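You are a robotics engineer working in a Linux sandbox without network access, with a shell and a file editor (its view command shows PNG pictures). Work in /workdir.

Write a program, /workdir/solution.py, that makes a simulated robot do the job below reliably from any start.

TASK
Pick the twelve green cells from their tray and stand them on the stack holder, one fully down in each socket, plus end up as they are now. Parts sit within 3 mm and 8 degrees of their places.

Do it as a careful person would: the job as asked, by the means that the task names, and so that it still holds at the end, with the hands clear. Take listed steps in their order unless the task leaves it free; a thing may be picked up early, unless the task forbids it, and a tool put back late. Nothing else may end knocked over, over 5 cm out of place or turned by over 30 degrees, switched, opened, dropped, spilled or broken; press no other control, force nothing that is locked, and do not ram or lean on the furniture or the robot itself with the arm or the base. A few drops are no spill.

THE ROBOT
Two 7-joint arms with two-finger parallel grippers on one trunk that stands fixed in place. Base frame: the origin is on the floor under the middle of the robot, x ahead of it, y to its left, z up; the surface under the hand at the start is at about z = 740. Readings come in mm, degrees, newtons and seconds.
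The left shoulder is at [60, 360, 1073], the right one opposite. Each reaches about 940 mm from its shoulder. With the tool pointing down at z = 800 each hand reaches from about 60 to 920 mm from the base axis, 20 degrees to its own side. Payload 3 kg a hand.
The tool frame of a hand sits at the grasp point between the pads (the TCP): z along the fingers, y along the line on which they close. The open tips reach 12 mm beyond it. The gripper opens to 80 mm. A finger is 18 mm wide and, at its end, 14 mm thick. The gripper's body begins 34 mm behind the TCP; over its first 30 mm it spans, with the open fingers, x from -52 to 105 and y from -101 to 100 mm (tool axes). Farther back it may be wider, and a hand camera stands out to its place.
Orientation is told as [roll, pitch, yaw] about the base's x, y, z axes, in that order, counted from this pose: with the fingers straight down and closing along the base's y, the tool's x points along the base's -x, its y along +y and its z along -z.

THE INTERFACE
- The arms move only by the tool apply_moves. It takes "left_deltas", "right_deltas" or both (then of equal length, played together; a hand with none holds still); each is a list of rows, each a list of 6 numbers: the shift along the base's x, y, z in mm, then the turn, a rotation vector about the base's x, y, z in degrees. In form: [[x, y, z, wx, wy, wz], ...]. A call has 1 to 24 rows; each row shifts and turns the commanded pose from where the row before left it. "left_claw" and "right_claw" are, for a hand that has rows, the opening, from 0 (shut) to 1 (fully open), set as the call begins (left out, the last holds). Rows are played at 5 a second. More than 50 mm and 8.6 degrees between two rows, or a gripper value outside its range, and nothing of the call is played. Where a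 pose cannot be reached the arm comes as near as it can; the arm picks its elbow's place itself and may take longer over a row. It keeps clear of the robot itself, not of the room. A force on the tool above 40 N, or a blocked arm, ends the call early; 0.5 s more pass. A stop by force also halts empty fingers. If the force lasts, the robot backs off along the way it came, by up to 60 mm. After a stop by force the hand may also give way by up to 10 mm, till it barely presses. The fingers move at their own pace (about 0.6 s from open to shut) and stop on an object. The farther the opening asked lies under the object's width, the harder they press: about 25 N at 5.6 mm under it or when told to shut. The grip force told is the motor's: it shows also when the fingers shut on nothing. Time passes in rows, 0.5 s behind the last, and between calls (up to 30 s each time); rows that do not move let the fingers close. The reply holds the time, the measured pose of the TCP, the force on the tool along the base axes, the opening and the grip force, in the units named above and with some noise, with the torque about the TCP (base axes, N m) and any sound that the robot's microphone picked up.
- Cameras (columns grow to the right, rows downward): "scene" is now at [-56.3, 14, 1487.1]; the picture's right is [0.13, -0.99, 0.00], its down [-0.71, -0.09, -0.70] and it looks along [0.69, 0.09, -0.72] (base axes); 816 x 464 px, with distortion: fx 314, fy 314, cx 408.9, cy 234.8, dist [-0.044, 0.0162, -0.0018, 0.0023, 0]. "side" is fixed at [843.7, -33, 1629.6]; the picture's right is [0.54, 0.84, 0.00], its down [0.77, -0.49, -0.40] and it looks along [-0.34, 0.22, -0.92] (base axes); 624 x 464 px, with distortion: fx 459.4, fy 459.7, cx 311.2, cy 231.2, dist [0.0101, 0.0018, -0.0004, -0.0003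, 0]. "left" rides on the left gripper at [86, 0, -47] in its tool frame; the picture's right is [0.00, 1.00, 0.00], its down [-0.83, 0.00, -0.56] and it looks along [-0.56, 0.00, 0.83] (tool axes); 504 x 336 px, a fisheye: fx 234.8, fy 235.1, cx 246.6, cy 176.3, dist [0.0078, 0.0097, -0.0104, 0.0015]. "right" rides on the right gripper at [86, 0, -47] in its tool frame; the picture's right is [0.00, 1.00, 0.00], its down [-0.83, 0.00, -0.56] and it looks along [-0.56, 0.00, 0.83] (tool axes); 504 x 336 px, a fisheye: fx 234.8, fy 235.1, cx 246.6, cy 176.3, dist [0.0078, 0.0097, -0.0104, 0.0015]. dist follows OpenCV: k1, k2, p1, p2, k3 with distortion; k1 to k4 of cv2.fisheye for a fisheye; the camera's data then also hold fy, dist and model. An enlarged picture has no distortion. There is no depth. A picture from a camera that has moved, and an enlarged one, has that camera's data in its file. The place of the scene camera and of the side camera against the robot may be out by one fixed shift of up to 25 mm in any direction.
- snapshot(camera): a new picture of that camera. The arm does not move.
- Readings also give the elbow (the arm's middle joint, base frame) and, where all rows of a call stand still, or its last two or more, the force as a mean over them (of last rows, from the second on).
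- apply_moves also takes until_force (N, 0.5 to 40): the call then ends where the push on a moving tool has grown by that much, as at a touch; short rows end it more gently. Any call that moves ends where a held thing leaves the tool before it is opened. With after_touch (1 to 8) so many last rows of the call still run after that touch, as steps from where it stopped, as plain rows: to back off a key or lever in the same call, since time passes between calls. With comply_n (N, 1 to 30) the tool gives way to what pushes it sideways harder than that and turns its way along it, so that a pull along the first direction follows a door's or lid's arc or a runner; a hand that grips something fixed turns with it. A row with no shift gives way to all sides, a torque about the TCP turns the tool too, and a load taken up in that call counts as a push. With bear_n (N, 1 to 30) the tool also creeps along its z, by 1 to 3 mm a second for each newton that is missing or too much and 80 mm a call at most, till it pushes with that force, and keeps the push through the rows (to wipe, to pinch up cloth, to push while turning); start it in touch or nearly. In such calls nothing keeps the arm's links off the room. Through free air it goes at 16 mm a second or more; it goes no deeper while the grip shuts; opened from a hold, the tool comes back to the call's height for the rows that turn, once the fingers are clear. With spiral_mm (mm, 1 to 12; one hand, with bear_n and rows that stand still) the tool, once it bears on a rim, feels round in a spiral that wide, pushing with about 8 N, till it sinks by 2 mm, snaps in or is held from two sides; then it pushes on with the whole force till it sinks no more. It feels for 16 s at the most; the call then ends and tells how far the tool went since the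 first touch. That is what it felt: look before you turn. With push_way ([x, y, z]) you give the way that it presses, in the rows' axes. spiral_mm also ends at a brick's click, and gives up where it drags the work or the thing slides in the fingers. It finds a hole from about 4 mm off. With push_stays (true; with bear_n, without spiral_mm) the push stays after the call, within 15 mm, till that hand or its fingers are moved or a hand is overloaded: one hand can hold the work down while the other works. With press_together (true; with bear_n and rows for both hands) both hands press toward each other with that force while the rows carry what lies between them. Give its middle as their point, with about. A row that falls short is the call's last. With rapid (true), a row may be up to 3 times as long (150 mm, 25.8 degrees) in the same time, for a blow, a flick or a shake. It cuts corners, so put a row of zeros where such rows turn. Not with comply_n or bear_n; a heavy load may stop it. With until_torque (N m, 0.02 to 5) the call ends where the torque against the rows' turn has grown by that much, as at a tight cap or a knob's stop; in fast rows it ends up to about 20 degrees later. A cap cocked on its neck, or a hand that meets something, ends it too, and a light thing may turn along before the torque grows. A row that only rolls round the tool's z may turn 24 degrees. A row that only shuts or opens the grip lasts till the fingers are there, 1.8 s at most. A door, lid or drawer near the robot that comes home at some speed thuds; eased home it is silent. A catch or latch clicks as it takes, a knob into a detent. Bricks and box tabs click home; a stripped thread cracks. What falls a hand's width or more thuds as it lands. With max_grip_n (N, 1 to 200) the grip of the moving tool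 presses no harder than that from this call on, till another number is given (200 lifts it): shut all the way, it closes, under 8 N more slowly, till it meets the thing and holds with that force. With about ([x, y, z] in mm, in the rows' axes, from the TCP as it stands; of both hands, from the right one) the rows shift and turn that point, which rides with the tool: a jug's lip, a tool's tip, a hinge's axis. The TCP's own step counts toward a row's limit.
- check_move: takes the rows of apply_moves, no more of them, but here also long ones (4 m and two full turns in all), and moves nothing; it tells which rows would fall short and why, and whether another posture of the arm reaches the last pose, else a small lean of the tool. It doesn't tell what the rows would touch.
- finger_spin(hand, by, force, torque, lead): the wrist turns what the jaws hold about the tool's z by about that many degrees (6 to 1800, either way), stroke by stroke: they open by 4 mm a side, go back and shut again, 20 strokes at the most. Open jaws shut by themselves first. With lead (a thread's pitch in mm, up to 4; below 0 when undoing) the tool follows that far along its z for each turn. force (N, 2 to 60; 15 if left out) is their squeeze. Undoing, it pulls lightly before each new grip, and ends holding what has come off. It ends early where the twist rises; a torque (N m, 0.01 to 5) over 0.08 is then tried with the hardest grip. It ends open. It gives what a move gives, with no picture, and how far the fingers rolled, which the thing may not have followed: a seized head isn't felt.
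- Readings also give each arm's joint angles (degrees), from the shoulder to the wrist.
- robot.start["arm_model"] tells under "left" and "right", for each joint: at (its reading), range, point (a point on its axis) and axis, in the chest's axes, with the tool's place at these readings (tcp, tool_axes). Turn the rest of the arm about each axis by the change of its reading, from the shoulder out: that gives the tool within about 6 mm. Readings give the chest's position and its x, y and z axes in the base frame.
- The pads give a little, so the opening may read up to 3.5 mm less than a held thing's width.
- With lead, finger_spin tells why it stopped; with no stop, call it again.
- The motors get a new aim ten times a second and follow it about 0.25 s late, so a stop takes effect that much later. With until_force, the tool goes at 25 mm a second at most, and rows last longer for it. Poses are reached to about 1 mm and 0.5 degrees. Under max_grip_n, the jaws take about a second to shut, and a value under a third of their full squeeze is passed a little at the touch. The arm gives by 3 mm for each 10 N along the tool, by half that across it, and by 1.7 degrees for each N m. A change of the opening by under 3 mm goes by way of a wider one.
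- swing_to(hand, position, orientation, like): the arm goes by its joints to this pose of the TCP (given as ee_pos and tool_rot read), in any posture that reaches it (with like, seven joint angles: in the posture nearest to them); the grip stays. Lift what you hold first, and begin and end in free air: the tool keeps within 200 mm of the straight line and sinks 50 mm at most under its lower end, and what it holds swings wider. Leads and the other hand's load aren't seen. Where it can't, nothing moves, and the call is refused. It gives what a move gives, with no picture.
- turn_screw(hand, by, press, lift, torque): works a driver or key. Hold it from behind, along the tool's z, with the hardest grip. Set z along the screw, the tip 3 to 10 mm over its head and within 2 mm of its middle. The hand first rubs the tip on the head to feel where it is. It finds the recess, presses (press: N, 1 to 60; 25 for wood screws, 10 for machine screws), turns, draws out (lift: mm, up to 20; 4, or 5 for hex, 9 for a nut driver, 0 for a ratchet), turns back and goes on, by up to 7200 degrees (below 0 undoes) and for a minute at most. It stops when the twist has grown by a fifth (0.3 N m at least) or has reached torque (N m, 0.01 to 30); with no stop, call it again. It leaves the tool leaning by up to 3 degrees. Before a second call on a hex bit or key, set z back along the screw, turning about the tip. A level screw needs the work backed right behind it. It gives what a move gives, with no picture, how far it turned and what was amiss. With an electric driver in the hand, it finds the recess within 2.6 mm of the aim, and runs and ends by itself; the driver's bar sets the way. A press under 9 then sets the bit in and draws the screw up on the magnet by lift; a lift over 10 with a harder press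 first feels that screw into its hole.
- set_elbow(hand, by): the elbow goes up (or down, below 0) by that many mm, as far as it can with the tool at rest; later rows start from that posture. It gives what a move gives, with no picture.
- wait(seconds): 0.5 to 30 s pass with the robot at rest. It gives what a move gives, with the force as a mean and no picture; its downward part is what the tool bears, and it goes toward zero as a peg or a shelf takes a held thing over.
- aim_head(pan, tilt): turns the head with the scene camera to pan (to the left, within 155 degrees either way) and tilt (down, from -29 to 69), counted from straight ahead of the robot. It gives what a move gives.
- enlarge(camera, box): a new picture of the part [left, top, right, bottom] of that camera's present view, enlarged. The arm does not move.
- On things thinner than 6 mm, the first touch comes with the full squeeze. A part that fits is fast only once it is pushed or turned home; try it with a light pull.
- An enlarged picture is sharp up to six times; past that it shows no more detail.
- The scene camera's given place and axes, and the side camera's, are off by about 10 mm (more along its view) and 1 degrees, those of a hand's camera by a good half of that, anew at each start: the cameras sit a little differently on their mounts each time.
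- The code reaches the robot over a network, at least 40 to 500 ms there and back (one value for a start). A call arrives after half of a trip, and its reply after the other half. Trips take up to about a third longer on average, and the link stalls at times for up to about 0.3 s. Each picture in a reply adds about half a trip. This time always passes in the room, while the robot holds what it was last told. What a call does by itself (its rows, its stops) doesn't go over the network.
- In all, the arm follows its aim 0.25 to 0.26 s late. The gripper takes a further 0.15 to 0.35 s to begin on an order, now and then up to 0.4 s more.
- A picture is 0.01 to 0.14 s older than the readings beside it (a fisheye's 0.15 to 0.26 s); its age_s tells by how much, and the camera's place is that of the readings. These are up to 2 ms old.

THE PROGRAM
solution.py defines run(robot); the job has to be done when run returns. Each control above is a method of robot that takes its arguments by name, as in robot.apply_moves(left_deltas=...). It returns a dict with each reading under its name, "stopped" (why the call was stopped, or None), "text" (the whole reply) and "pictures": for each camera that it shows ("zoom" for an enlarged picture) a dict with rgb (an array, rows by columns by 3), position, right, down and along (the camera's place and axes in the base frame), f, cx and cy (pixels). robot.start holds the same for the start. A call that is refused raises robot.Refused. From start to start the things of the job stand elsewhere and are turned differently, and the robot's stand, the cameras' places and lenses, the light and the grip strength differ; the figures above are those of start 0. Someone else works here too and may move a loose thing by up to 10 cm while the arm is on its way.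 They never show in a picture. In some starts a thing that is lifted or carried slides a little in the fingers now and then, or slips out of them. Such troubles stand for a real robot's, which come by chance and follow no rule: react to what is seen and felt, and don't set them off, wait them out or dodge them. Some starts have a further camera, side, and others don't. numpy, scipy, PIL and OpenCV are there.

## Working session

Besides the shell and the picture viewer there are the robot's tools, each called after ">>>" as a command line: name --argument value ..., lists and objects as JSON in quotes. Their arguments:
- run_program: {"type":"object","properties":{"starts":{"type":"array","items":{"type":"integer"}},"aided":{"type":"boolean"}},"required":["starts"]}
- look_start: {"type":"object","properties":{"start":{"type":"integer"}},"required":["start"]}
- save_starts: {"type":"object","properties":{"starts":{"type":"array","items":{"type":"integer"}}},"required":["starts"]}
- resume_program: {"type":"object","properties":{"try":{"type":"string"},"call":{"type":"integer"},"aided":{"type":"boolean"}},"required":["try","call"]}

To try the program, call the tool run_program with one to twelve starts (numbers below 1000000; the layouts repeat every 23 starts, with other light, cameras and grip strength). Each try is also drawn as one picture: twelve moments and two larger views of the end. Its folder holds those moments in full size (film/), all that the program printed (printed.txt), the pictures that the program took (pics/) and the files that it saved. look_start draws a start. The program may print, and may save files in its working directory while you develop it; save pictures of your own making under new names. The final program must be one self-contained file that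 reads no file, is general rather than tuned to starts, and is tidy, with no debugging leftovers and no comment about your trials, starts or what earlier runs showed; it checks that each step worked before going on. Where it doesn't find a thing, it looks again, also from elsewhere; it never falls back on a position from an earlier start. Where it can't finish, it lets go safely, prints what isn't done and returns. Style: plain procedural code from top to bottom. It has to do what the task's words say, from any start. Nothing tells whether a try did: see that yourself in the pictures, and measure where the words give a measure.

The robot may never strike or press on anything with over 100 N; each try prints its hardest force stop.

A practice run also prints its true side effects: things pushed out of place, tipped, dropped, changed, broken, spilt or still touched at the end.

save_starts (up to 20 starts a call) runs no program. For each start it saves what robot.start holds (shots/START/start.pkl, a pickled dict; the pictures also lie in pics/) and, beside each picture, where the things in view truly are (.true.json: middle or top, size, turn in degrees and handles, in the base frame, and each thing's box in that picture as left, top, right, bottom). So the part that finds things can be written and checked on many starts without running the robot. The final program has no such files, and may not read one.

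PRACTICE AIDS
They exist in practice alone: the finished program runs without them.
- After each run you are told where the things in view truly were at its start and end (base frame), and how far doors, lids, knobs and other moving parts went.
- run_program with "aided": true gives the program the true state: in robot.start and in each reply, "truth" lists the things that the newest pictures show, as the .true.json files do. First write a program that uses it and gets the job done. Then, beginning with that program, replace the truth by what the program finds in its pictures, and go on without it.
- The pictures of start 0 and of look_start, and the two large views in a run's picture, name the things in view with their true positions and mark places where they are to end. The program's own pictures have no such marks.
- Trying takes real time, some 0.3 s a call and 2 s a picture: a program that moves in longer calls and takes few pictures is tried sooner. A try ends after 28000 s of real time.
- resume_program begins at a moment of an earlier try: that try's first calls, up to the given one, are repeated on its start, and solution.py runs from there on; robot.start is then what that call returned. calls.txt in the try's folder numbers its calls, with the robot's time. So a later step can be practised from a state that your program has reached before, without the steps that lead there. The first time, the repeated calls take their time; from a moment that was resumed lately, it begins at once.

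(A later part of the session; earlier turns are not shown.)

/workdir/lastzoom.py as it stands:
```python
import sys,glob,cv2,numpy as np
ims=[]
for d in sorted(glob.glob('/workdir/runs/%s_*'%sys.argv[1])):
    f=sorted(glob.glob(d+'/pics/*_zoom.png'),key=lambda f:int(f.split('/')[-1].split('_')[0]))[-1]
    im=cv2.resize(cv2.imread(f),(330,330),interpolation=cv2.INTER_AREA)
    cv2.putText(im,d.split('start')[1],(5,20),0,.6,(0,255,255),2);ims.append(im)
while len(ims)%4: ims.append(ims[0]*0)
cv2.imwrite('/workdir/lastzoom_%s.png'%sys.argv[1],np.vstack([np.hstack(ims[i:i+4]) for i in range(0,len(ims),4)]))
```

>>> run_program --starts '[1024,1025,1026,1027,1028,1029,1030,1031,1032,1033,1034,1035]' --aided false

```text
start 1024: the program ran to its end; ended at 560 s after 364 calls; force stops 0; side effects: none; picture: runs/024_start1024/film.png
truly, at the start (base frame, mm): battery cell middle [489.0, 110.0, 772.0], turned 122.0 degrees; battery cell middle [818.0, 93.0, 772.0], turned -29.0 degrees; battery cell middle [674.0, 280.0, 772.0], turned -154.0 degrees; battery cell middle [509.0, 6.0, 772.0], turned 23.0 degrees; battery cell middle [810.0, -68.0, 772.0], turned -177.0 degrees; battery cell middle [537.0, -97.0, 772.0], turned 150.0 degrees; battery cell middle [569.0, 116.0, 772.0], turned -58.0 degrees; battery cell middle [532.0, -38.0, 772.0], turned -168.0 degrees; battery cell middle [558.0, 185.0, 772.0], turned -87.0 degrees; battery cell middle [468.0, 152.0, 772.0], turned -56.0 degrees; battery cell middle [815.0, 234.0, 772.0], turned -74.0 degrees; battery cell middle [739.0, 255.0, 772.0], turned -173.0 degrees; suction cup middle [718.0, -420.0, 830.0], turned -90.0 degrees; cell tray middle [688.0, 91.0, 752.0], turned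 -90.0 degrees; suction cup middle [718.0, -319.0, 770.0], turned -90.0 degrees; suction cup middle [718.0, -441.0, 830.0], turned -90.0 degrees
truly, at the end (base frame, mm): battery cell middle [688.0, -134.0, 788.0], turned 144.0 degrees; battery cell middle [670.0, -83.0, 788.0], turned -178.0 degrees; battery cell middle [706.0, -104.0, 788.0], turned 159.0 degrees; battery cell middle [670.0, -104.0, 788.0], turned 24.0 degrees; battery cell middle [706.0, -83.0, 788.0], turned 12.0 degrees; battery cell middle [670.0, -144.0, 788.0], turned 151.0 degrees; battery cell middle [688.0, -155.0, 788.0], turned -61.0 degrees; battery cell middle [670.0, -124.0, 788.0], turned -153.0 degrees; battery cell middle [688.0, -114.0, 788.0], turned -85.0 degrees; battery cell middle [688.0, -93.0, 788.0], turned -58.0 degrees; battery cell middle [706.0, -144.0, 788.0], turned -80.0 degrees; battery cell middle [706.0, -124.0, 788.0], turned -179.0 degrees; suction cup middle [718.0, -537.0, 830.0], turned -90.0 degrees; torn suction cup middle [718.0, -517.0, 830.0], turned -90.0 degrees; retaining plate middle [718.0, -479.0, 838.0], turned -90.0 degrees; suction cup middle [718.0, -441.0, 830.0], turned -90.0 degrees
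Done.

start 1025: the program ran to its end; ended at 810 s after 399 calls; force stops 0; side effects: none; picture: runs/024_start1025/film.png
truly, at the start (base frame, mm): battery cell middle [894.0, -201.0, 772.0], turned -173.0 degrees; battery cell middle [595.0, -122.0, 772.0], turned -24.0 degrees; battery cell middle [556.0, 30.0, 772.0], turned -63.0 degrees; battery cell middle [614.0, -200.0, 772.0], turned 168.0 degrees; battery cell middle [678.0, 182.0, 772.0], turned -122.0 degrees; battery cell middle [892.0, -40.0, 772.0], turned 145.0 degrees; battery cell middle [827.0, -154.0, 772.0], turned 122.0 degrees; battery cell middle [636.0, -160.0, 772.0], turned 27.0 degrees; battery cell middle [667.0, 130.0, 772.0], turned 71.0 degrees; battery cell middle [645.0, 12.0, 772.0], turned -9.0 degrees; battery cell middle [610.0, 141.0, 772.0], turned -33.0 degrees; battery cell middle [541.0, 100.0, 772.0], turned 104.0 degrees; suction cup middle [768.0, -520.0, 830.0], turned -90.0 degrees; suction cup middle [768.0, -541.0, 830.0], turned -90.0 degrees; retaining plate middle [768.0, -579.0, 838.0], turned -90.0 degrees; suction cup middle [768.0, -419.0, 770.0], turned -90.0 degrees
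truly, at the end (base frame, mm): battery cell middle [756.0, -203.0, 788.0], turned 145.0 degrees; battery cell middle [720.0, -203.0, 788.0], turned -28.0 degrees; battery cell middle [720.0, -183.0, 788.0], turned -62.0 degrees; battery cell middle [720.0, -224.0, 788.0], turned 171.0 degrees; battery cell middle [756.0, -244.0, 788.0], turned -121.0 degrees; battery cell middle [756.0, -182.0, 788.0], turned 142.0 degrees; battery cell middle [756.0, -224.0, 788.0], turned 46.0 degrees; battery cell middle [720.0, -244.0, 788.0], turned 9.0 degrees; battery cell middle [738.0, -234.0, 788.0], turned 74.0 degrees; battery cell middle [738.0, -255.0, 788.0], turned -9.0 degrees; battery cell middle [738.0, -193.0, 788.0], turned -28.0 degrees; battery cell middle [738.0, -214.0, 788.0], turned 100.0 degrees; retaining plate middle [768.0, -579.0, 838.0], turned -90.0 degrees; suction cup middle [768.0, -541.0, 830.0], turned -90.0 degrees; suction cup middle [768.0, -520.0, 830.0], turned -90.0 degrees; torn suction cup middle [768.0, -617.0, 830.0], turned -90.0 degrees
A cell slipped out of the fingers.
A cell slipped out of the fingers.
Done.

start 1026: the program ran to its end; ended at 638 s after 345 calls; force stops 0; side effects: none; picture: runs/024_start1026/film.png
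truly, at the start (base frame, mm): battery cell middle [457.0, 56.0, 772.0], turned 153.0 degrees; battery cell middle [518.0, -150.0, 772.0], turned 110.0 degrees; battery cell middle [597.0, -136.0, 772.0], turned -64.0 degrees; battery cell middle [573.0, 284.0, 772.0], turned -47.0 degrees; battery cell middle [517.0, -65.0, 772.0], turned -17.0 degrees; battery cell middle [886.0, -28.0, 772.0], turned 83.0 degrees; battery cell middle [539.0, 120.0, 772.0], turned 72.0 degrees; battery cell middle [724.0, 233.0, 772.0], turned -163.0 degrees; battery cell middle [770.0, 37.0, 772.0], turned 131.0 degrees; battery cell middle [480.0, -22.0, 772.0], turned -172.0 degrees; battery cell middle [566.0, 48.0, 772.0], turned 6.0 degrees; battery cell middle [514.0, 71.0, 772.0], turned 97.0 degrees; suction cup middle [718.0, -319.0, 770.0], turned -90.0 degrees; suction cup middle [718.0, -420.0, 830.0], turned -90.0 degrees; suction cup middle [718.0, -441.0, 830.0], turned -90.0 degrees; retaining plate middle [718.0, -479.0, 838.0], turned -90.0 degrees
truly, at the end (base frame, mm): battery cell middle [706.0, -145.0, 788.0], turned 159.0 degrees; battery cell middle [670.0, -104.0, 788.0], turned 105.0 degrees; battery cell middle [670.0, -145.0, 788.0], turned -67.0 degrees; battery cell middle [706.0, -104.0, 788.0], turned -57.0 degrees; battery cell middle [670.0, -83.0, 788.0], turned -19.0 degrees; battery cell middle [706.0, -83.0, 788.0], turned 91.0 degrees; battery cell middle [688.0, -93.0, 788.0], turned 76.0 degrees; battery cell middle [706.0, -124.0, 788.0], turned -131.0 degrees; battery cell middle [670.0, -125.0, 788.0], turned 154.0 degrees; battery cell middle [688.0, -134.0, 788.0], turned -171.0 degrees; battery cell middle [688.0, -155.0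, 788.0], turned 7.0 degrees; battery cell middle [688.0, -114.0, 788.0], turned 94.0 degrees; suction cup middle [718.0, -537.0, 830.0], turned -90.0 degrees; torn suction cup middle [718.0, -517.0, 830.0], turned -90.0 degrees; retaining plate middle [718.0, -479.0, 838.0], turned -90.0 degrees; suction cup middle [718.0, -441.0, 830.0], turned -90.0 degrees
Done.

start 1027: the program ran to its end; ended at 611 s after 304 calls; force stops 0; side effects: none; picture: runs/024_start1027/film.png
truly, at the start (base frame, mm): battery cell middle [539.0, 31.0, 772.0], turned 142.0 degrees; battery cell middle [505.0, -26.0, 772.0], turned 106.0 degrees; battery cell middle [830.0, 0.0, 772.0], turned 117.0 degrees; battery cell middle [816.0, -173.0, 772.0], turned 25.0 degrees; battery cell middle [515.0, -101.0, 772.0], turned 163.0 degrees; battery cell middle [582.0, -217.0, 772.0], turned -157.0 degrees; battery cell middle [501.0, -192.0, 772.0], turned 130.0 degrees; battery cell middle [603.0, 93.0, 772.0], turned -138.0 degrees; battery cell middle [875.0, -187.0, 772.0], turned -75.0 degrees; battery cell middle [704.0, -75.0, 776.0], turned -27.0 degrees; battery cell middle [665.0, 113.0, 772.0], turned -88.0 degrees; battery cell middle [580.0, -152.0, 772.0], turned 84.0 degrees; suction cup middle [718.0, -469.0, 770.0], turned -90.0 degrees; cell tray middle [688.0, -59.0, 752.0], turned -90.0 degrees; suction cup middle [718.0, -570.0, 830.0], turned -90.0 degrees; suction cup middle [718.0, -591.0, 830.0], turned -90.0 degrees
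truly, at the end (base frame, mm): battery cell middle [688.0, -243.0, 788.0], turned 142.0 degrees; battery cell middle [688.0, -264.0, 788.0], turned 109.0 degrees; battery cell middle [706.0, -233.0, 788.0], turned 141.0 degrees; battery cell middle [670.0, -253.0, 788.0], turned 21.0 degrees; battery cell middle [688.0, -284.0, 788.0], turned 164.0 degrees; battery cell middle [670.0, -294.0, 788.0], turned -151.0 degrees; battery cell middle [688.0, -304.0, 788.0], turned 129.0 degrees; battery cell middle [706.0, -294.0, 788.0], turned -138.0 degrees; battery cell middle [706.0, -254.0, 788.0], turned -112.0 degrees; battery cell middle [670.0, -233.0, 788.0], turned -30.0 degrees; battery cell middle [706.0, -274.0, 788.0], turned -86.0 degrees; battery cell middle [670.0, -274.0, 788.0], turned 82.0 degrees; suction cup middle [718.0, -570.0, 830.0], turned -90.0 degrees; suction cup middle [718.0, -591.0, 830.0], turned -90.0 degrees; retaining plate middle [718.0, -629.0, 838.0], turned -90.0 degrees; torn suction cup middle [718.0, -667.0, 830.0], turned -90.0 degrees
Done.

start 1028: the program ran to its end; ended at 724 s after 440 calls; force stops 0; side effects: none; picture: runs/024_start1028/film.png
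truly, at the start (base frame, mm): battery cell middle [827.0, -133.0, 772.0], turned 22.0 degrees; battery cell middle [847.0, -23.0, 772.0], turned -38.0 degrees; battery cell middle [496.0, -148.0, 772.0], turned 52.0 degrees; battery cell middle [555.0, 124.0, 772.0], turned -102.0 degrees; battery cell middle [593.0, -152.0, 749.0], turned 151.0 degrees; battery cell middle [788.0, 141.0, 772.0], turned 126.0 degrees; battery cell middle [738.0, 177.0, 772.0], turned 18.0 degrees; battery cell middle [649.0, 129.0, 772.0], turned 154.0 degrees; battery cell middle [578.0, 4.0, 772.0], turned -124.0 degrees; battery cell middle [604.0, 156.0, 772.0], turned -63.0 degrees; battery cell middle [556.0, -113.0, 772.0], turned -32.0 degrees; battery cell middle [571.0, 64.0, 772.0], turned 150.0 degrees; suction cup middle [718.0, -419.0, 770.0], turned -90.0 degrees; cell tray middle [688.0, -9.0, 752.0], turned -90.0 degrees; suction cup middle [718.0, -520.0, 830.0], turned -90.0 degrees; suction cup middle [718.0, -541.0, 830.0], turned -90.0 degrees
truly, at the end (base frame, mm): battery cell middle [706.0, -245.0, 788.0], turned 7.0 degrees; battery cell middle [706.0, -224.0, 788.0], turned -86.0 degrees; battery cell middle [670.0, -244.0, 788.0], turned 56.0 degrees; battery cell middle [688.0, -214.0, 788.0], turned -107.0 degrees; battery cell middle [670.0, -224.0, 788.0], turned -21.0 degrees; battery cell middle [706.0, -203.0, 788.0], turned 152.0 degrees; battery cell middle [706.0, -183.0, 788.0], turned -37.0 degrees; battery cell middle [688.0, -234.0, 788.0], turned 157.0 degrees; battery cell middle [670.0, -204.0, 788.0], turned -118.0 degrees; battery cell middle [688.0, -193.0, 788.0], turned -66.0 degrees; battery cell middle [688.0, -254.0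, 788.0], turned 115.0 degrees; battery cell middle [670.0, -183.0, 788.0], turned 151.0 degrees; retaining plate middle [718.0, -579.0, 838.0], turned -90.0 degrees; suction cup middle [718.0, -541.0, 830.0], turned -90.0 degrees; suction cup middle [718.0, -520.0, 830.0], turned -90.0 degrees; torn suction cup middle [718.0, -617.0, 830.0], turned -90.0 degrees
Done.

start 1029: the program ran to its end; ended at 695 s after 414 calls; force stops 0; side effects: none; picture: runs/024_start1029/film.png
truly, at the start (base frame, mm): battery cell middle [684.0, 297.0, 772.0], turned 125.0 degrees; battery cell middle [606.0, 197.0, 772.0], turned -124.0 degrees; battery cell middle [506.0, 28.0, 772.0], turned 145.0 degrees; battery cell middle [798.0, 147.0, 772.0], turned 173.0 degrees; battery cell middle [470.0, 146.0, 772.0], turned 13.0 degrees; battery cell middle [841.0, 103.0, 772.0], turned -89.0 degrees; battery cell middle [798.0, -58.0, 772.0], turned -6.0 degrees; battery cell middle [608.0, 316.0, 772.0], turned 28.0 degrees; battery cell middle [852.0, 309.0, 772.0], turned -130.0 degrees; battery cell middle [567.0, -3.0, 772.0], turned -118.0 degrees; battery cell middle [563.0, 300.0, 772.0], turned 38.0 degrees; battery cell middle [544.0, 86.0, 772.0], turned 138.0 degrees; suction cup middle [718.0, -370.0, 830.0], turned -90.0 degrees; suction cup middle [718.0, -269.0, 770.0], turned -90.0 degrees; suction cup middle [718.0, -391.0, 830.0], turned -90.0 degrees; retaining plate middle [718.0, -429.0, 838.0], turned -90.0 degrees
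truly, at the end (base frame, mm): battery cell middle [706.0, -94.0, 788.0], turned 115.0 degrees; battery cell middle [688.0, -64.0, 788.0], turned -119.0 degrees; battery cell middle [670.0, -53.0, 788.0], turned 139.0 degrees; battery cell middle [688.0, -84.0, 788.0], turned 169.0 degrees; battery cell middle [688.0, -43.0, 788.0], turned 11.0 degrees; battery cell middle [670.0, -74.0, 788.0], turned 101.0 degrees; battery cell middle [706.0, -33.0, 788.0], turned 137.0 degrees; battery cell middle [706.0, -74.0, 788.0], turned 15.0 degrees; battery cell middle [688.0, -105.0, 788.0], turned -156.0 degrees; battery cell middle [670.0, -94.0, 788.0], turned -122.0 degrees; battery cell middle [706.0, -53.0, 788.0], turned 34.0 degrees; battery cell middle [670.0, -33.0, 788.0], turned 136.0 degrees; suction cup middle [718.0, -487.0, 830.0], turned -90.0 degrees; torn suction cup middle [718.0, -467.0, 830.0], turned -90.0 degrees; retaining plate middle [718.0, -429.0, 838.0], turned -90.0 degrees; suction cup middle [718.0, -391.0, 830.0], turned -90.0 degrees
Done.

start 1030: the program ran to its end; ended at 679 s after 381 calls; force stops 0; side effects: none; picture: runs/024_start1030/film.png
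truly, at the start (base frame, mm): battery cell middle [793.0, -102.0, 772.0], turned -119.0 degrees; battery cell middle [558.0, -12.0, 772.0], turned -22.0 degrees; battery cell middle [696.0, 295.0, 772.0], turned 146.0 degrees; battery cell middle [847.0, 219.0, 772.0], turned -3.0 degrees; battery cell middle [467.0, 219.0, 772.0], turned 63.0 degrees; battery cell middle [811.0, 158.0, 772.0], turned 178.0 degrees; battery cell middle [553.0, 237.0, 772.0], turned 55.0 degrees; battery cell middle [882.0, 146.0, 772.0], turned 101.0 degrees; battery cell middle [500.0, 152.0, 772.0], turned -25.0 degrees; battery cell middle [562.0, 92.0, 772.0], turned -76.0 degrees; battery cell middle [830.0, 104.0, 772.0], turned -72.0 degrees; battery cell middle [689.0, 25.0, 772.0], turned -134.0 degrees; suction cup middle [718.0, -370.0, 830.0], turned -90.0 degrees; suction cup middle [718.0, -269.0, 770.0], turned -90.0 degrees; suction cup middle [718.0, -391.0, 830.0], turned -90.0 degrees; cell tray middle [688.0, 141.0, 752.0], turned -90.0 degrees
truly, at the end (base frame, mm): battery cell middle [670.0, -74.0, 788.0], turned -119.0 degrees; battery cell middle [670.0, -32.0, 788.0], turned -27.0 degrees; battery cell middle [706.0, -33.0, 788.0], turned 142.0 degrees; battery cell middle [688.0, -104.0, 788.0], turned -178.0 degrees; battery cell middle [706.0, -54.0, 788.0], turned 58.0 degrees; battery cell middle [670.0, -53.0, 788.0], turned -160.0 degrees; battery cell middle [706.0, -74.0, 788.0], turned 53.0 degrees; battery cell middle [688.0, -84.0, 788.0], turned 133.0 degrees; battery cell middle [706.0, -94.0, 788.0], turned -24.0 degrees; battery cell middle [688.0, -43.0, 788.0], turned -79.0 degrees; battery cell middle [688.0, -63.0, 788.0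], turned 0.0 degrees; battery cell middle [670.0, -94.0, 788.0], turned -136.0 degrees; suction cup middle [718.0, -487.0, 830.0], turned -90.0 degrees; torn suction cup middle [718.0, -467.0, 830.0], turned -90.0 degrees; retaining plate middle [718.0, -429.0, 838.0], turned -90.0 degrees; suction cup middle [718.0, -391.0, 830.0], turned -90.0 degrees
Done.

start 1031: the program ran to its end; ended at 671 s after 375 calls; force stops 0; side effects: none; picture: runs/024_start1031/film.png
truly, at the start (base frame, mm): battery cell middle [527.0, -111.0, 772.0], turned -141.0 degrees; battery cell middle [509.0, -252.0, 772.0], turned 27.0 degrees; battery cell middle [829.0, -24.0, 772.0], turned -34.0 degrees; battery cell middle [522.0, -153.0, 772.0], turned -101.0 degrees; battery cell middle [814.0, -223.0, 772.0], turned -5.0 degrees; battery cell middle [455.0, -187.0, 772.0], turned 75.0 degrees; battery cell middle [512.0, -20.0, 772.0], turned 142.0 degrees; battery cell middle [776.0, -138.0, 772.0], turned 10.0 degrees; battery cell middle [632.0, 97.0, 772.0], turned -96.0 degrees; battery cell middle [562.0, -319.0, 772.0], turned 56.0 degrees; battery cell middle [700.0, 122.0, 772.0], turned 106.0 degrees; battery cell middle [569.0, -185.0, 772.0], turned -132.0 degrees; suction cup middle [718.0, -570.0, 830.0], turned -90.0 degrees; suction cup middle [718.0, -591.0, 830.0], turned -90.0 degrees; retaining plate middle [718.0, -629.0, 838.0], turned -90.0 degrees; suction cup middle [718.0, -469.0, 770.0], turned -90.0 degrees
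truly, at the end (base frame, mm): battery cell middle [688.0, -263.0, 788.0], turned -136.0 degrees; battery cell middle [670.0, -233.0, 788.0], turned 24.0 degrees; battery cell middle [706.0, -233.0, 788.0], turned -82.0 degrees; battery cell middle [688.0, -305.0, 788.0], turned -134.0 degrees; battery cell middle [670.0, -294.0, 788.0], turned -7.0 degrees; battery cell middle [688.0, -243.0, 788.0], turned 72.0 degrees; battery cell middle [706.0, -295.0, 788.0], turned 145.0 degrees; battery cell middle [670.0, -253.0, 788.0], turned 12.0 degrees; battery cell middle [706.0, -274.0, 788.0], turned -94.0 degrees; battery cell middle [670.0, -274.0, 788.0], turned 49.0 degrees; battery cell middle [706.0, -253.0, 788.0], turned 102.0 degrees; battery cell middle [688.0, -284.0, 788.0], turned 68.0 degrees; suction cup middle [718.0, -570.0, 830.0], turned -90.0 degrees; suction cup middle [718.0, -591.0, 830.0], turned -90.0 degrees; retaining plate middle [718.0, -629.0, 838.0], turned -90.0 degrees; torn suction cup middle [718.0, -667.0, 830.0], turned -90.0 degrees
A cell slipped out of the fingers.
Done.

start 1032: the program ran to its end; ended at 566 s after 337 calls; force stops 0; side effects: none; picture: runs/024_start1032/film.png
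truly, at the start (base frame, mm): battery cell middle [885.0, -128.0, 772.0], turned -123.0 degrees; battery cell middle [453.0, -21.0, 772.0], turned -94.0 degrees; battery cell middle [565.0, 78.0, 772.0], turned 68.0 degrees; battery cell middle [771.0, 150.0, 772.0], turned 57.0 degrees; battery cell middle [542.0, -167.0, 772.0], turned 161.0 degrees; battery cell middle [553.0, -205.0, 772.0], turned 3.0 degrees; battery cell middle [543.0, 131.0, 772.0], turned 88.0 degrees; battery cell middle [597.0, 140.0, 772.0], turned -82.0 degrees; battery cell middle [736.0, 71.0, 776.0], turned -153.0 degrees; battery cell middle [606.0, -185.0, 772.0], turned 93.0 degrees; battery cell middle [808.0, -84.0, 772.0], turned -169.0 degrees; battery cell middle [781.0, -130.0, 772.0], turned -174.0 degrees; cell tray middle [688.0, -9.0, 752.0], turned -90.0 degrees; suction cup middle [718.0, -419.0, 770.0], turned -90.0 degrees; suction cup middle [718.0, -520.0, 830.0], turned -90.0 degrees; suction cup middle [718.0, -541.0, 830.0], turned -90.0 degrees
truly, at the end (base frame, mm): battery cell middle [706.0, -183.0, 788.0], turned -122.0 degrees; battery cell middle [688.0, -214.0, 788.0], turned -95.0 degrees; battery cell middle [688.0, -194.0, 788.0], turned 67.0 degrees; battery cell middle [688.0, -255.0, 788.0], turned 77.0 degrees; battery cell middle [670.0, -183.0, 788.0], turned 159.0 degrees; battery cell middle [670.0, -204.0, 788.0], turned 46.0 degrees; battery cell middle [706.0, -224.0, 788.0], turned 92.0 degrees; battery cell middle [706.0, -245.0, 788.0], turned -84.0 degrees; battery cell middle [688.0, -235.0, 788.0], turned -119.0 degrees; battery cell middle [670.0, -245.0, 788.0], turned 93.0 degrees; battery cell middle [706.0, -204.0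, 788.0], turned 10.0 degrees; battery cell middle [670.0, -224.0, 788.0], turned 178.0 degrees; retaining plate middle [718.0, -579.0, 838.0], turned -90.0 degrees; suction cup middle [718.0, -541.0, 830.0], turned -90.0 degrees; suction cup middle [718.0, -520.0, 830.0], turned -90.0 degrees; torn suction cup middle [718.0, -617.0, 830.0], turned -90.0 degrees
Done.

start 1033: the program ran to its end; ended at 788 s after 498 calls; force stops 0; side effects: none; picture: runs/024_start1033/film.png
truly, at the start (base frame, mm): battery cell middle [708.0, 208.0, 772.0], turned 109.0 degrees; battery cell middle [552.0, 89.0, 772.0], turned 1.0 degrees; battery cell middle [556.0, -61.0, 772.0], turned 124.0 degrees; battery cell middle [797.0, -187.0, 772.0], turned 92.0 degrees; battery cell middle [860.0, -19.0, 772.0], turned -92.0 degrees; battery cell middle [531.0, -223.0, 772.0], turned 60.0 degrees; battery cell middle [887.0, -126.0, 772.0], turned -139.0 degrees; battery cell middle [685.0, 158.0, 772.0], turned 48.0 degrees; battery cell middle [501.0, -65.0, 772.0], turned 69.0 degrees; battery cell middle [583.0, -19.0, 772.0], turned -27.0 degrees; battery cell middle [872.0, 60.0, 772.0], turned 21.0 degrees; battery cell middle [625.0, 134.0, 772.0], turned 165.0 degrees; suction cup middle [718.0, -419.0, 770.0], turned -90.0 degrees; suction cup middle [718.0, -520.0, 830.0], turned -90.0 degrees; suction cup middle [718.0, -541.0, 830.0], turned -90.0 degrees; retaining plate middle [718.0, -579.0, 838.0], turned -90.0 degrees
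truly, at the end (base frame, mm): battery cell middle [706.0, -244.0, 788.0], turned 100.0 degrees; battery cell middle [688.0, -214.0, 788.0], turned 1.0 degrees; battery cell middle [670.0, -224.0, 788.0], turned 115.0 degrees; battery cell middle [670.0, -244.0, 788.0], turned 88.0 degrees; battery cell middle [706.0, -183.0, 788.0], turned 72.0 degrees; battery cell middle [670.0, -203.0, 788.0], turned 62.0 degrees; battery cell middle [706.0, -203.0, 788.0], turned -133.0 degrees; battery cell middle [706.0, -224.0, 788.0], turned 24.0 degrees; battery cell middle [688.0, -255.0, 788.0], turned 65.0 degrees; battery cell middle [670.0, -183.0, 788.0], turned -29.0 degrees; battery cell middle [688.0, -234.0, 788.0], turned 6.0 degrees; battery cell middle [688.0, -193.0, 788.0], turned 164.0 degrees; retaining plate middle [718.0, -579.0, 838.0], turned -90.0 degrees; suction cup middle [718.0, -541.0, 830.0], turned -90.0 degrees; suction cup middle [718.0, -520.0, 830.0], turned -90.0 degrees; torn suction cup middle [718.0, -617.0, 830.0], turned -90.0 degrees
A cell slipped out of the fingers.
A cell slipped out of the fingers.
A cell slipped out of the fingers.
Done.

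start 1034: the program ran to its end; ended at 841 s after 485 calls; force stops 0; side effects: none; picture: runs/024_start1034/film.png
truly, at the start (base frame, mm): battery cell middle [654.0, 107.0, 772.0], turned 41.0 degrees; battery cell middle [502.0, 23.0, 772.0], turned -59.0 degrees; battery cell middle [456.0, -217.0, 772.0], turned -124.0 degrees; battery cell middle [742.0, -126.0, 772.0], turned 11.0 degrees; battery cell middle [785.0, 176.0, 772.0], turned -108.0 degrees; battery cell middle [581.0, 139.0, 772.0], turned 130.0 degrees; battery cell middle [874.0, -16.0, 772.0], turned 86.0 degrees; battery cell middle [559.0, -37.0, 772.0], turned -48.0 degrees; battery cell middle [576.0, -217.0, 772.0], turned 135.0 degrees; battery cell middle [869.0, 20.0, 772.0], turned -22.0 degrees; battery cell middle [549.0, -112.0, 772.0], turned 120.0 degrees; battery cell middle [504.0, -37.0, 772.0], turned -48.0 degrees; cell tray middle [688.0, -9.0, 752.0], turned -90.0 degrees; suction cup middle [718.0, -419.0, 770.0], turned -90.0 degrees; suction cup middle [718.0, -520.0, 830.0], turned -90.0 degrees; suction cup middle [718.0, -541.0, 830.0], turned -90.0 degrees
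truly, at the end (base frame, mm): battery cell middle [688.0, -193.0, 788.0], turned 43.0 degrees; battery cell middle [688.0, -214.0, 788.0], turned -63.0 degrees; battery cell middle [688.0, -255.0, 788.0], turned -124.0 degrees; battery cell middle [670.0, -245.0, 788.0], turned 9.0 degrees; battery cell middle [706.0, -245.0, 788.0], turned -129.0 degrees; battery cell middle [706.0, -224.0, 788.0], turned 126.0 degrees; battery cell middle [706.0, -183.0, 788.0], turned -92.0 degrees; battery cell middle [706.0, -204.0, 788.0], turned 10.0 degrees; battery cell middle [670.0, -224.0, 788.0], turned 139.0 degrees; battery cell middle [670.0, -204.0, 788.0], turned 2.0 degrees; battery cell middle [670.0, -183.0, 788.0], turned 123.0 degrees; battery cell middle [688.0, -235.0, 788.0], turned -44.0 degrees; retaining plate middle [718.0, -579.0, 838.0], turned -90.0 degrees; suction cup middle [718.0, -541.0, 830.0], turned -90.0 degrees; suction cup middle [718.0, -520.0, 830.0], turned -90.0 degrees; torn suction cup middle [718.0, -617.0, 830.0], turned -90.0 degrees
A cell slipped out of the fingers.
A cell slipped out of the fingers.
Done.

start 1035: the program ran to its end; ended at 876 s after 497 calls; force stops 0; side effects: none; picture: runs/024_start1035/film.png
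truly, at the start (base frame, mm): battery cell middle [514.0, 320.0, 772.0], turned -100.0 degrees; battery cell middle [863.0, 185.0, 772.0], turned -160.0 degrees; battery cell middle [719.0, 307.0, 772.0], turned -44.0 degrees; battery cell middle [722.0, 342.0, 772.0], turned 77.0 degrees; battery cell middle [536.0, 129.0, 772.0], turned 111.0 degrees; battery cell middle [449.0, 160.0, 772.0], turned -19.0 degrees; battery cell middle [789.0, 40.0, 772.0], turned -140.0 degrees; battery cell middle [431.0, 105.0, 772.0], turned -47.0 degrees; battery cell middle [550.0, -13.0, 772.0], turned 119.0 degrees; battery cell middle [919.0, 150.0, 772.0], turned 111.0 degrees; battery cell middle [498.0, 209.0, 772.0], turned -67.0 degrees; battery cell middle [597.0, 38.0, 772.0], turned -97.0 degrees; cell tray middle [688.0, 191.0, 752.0], turned -90.0 degrees
truly, at the end (base frame, mm): battery cell middle [706.0, 17.0, 788.0], turned -112.0 degrees; battery cell middle [688.0, -34.0, 788.0], turned -41.0 degrees; battery cell middle [706.0, -4.0, 788.0], turned -48.0 degrees; battery cell middle [688.0, -13.0, 788.0], turned -102.0 degrees; battery cell middle [688.0, -55.0, 788.0], turned 115.0 degrees; battery cell middle [706.0, -24.0, 788.0], turned -22.0 degrees; battery cell middle [670.0, 17.0, 788.0], turned 76.0 degrees; battery cell middle [688.0, 7.0, 788.0], turned -47.0 degrees; battery cell middle [670.0, -24.0, 788.0], turned 124.0 degrees; battery cell middle [670.0, -4.0, 788.0], turned 170.0 degrees; battery cell middle [706.0, -44.0, 788.0], turned -67.0 degrees; battery cell middle [670.0, -44.0, 788.0], turned -93.0 degrees; suction cup middle [718.0, -437.0, 830.0], turned -90.0 degrees; torn suction cup middle [718.0, -417.0, 830.0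], turned -90.0 degrees; retaining plate middle [718.0, -379.0, 838.0], turned -90.0 degrees; scrap tray middle [718.0, -569.0, 757.0], turned -90.0 degrees
A cell slipped out of the fingers.
A cell slipped out of the fingers.
Done.
```

```bash
cd /workdir && python3 lastzoom.py 024; cp solution.py solution_final_v2.py
```

```text
(no output)
```

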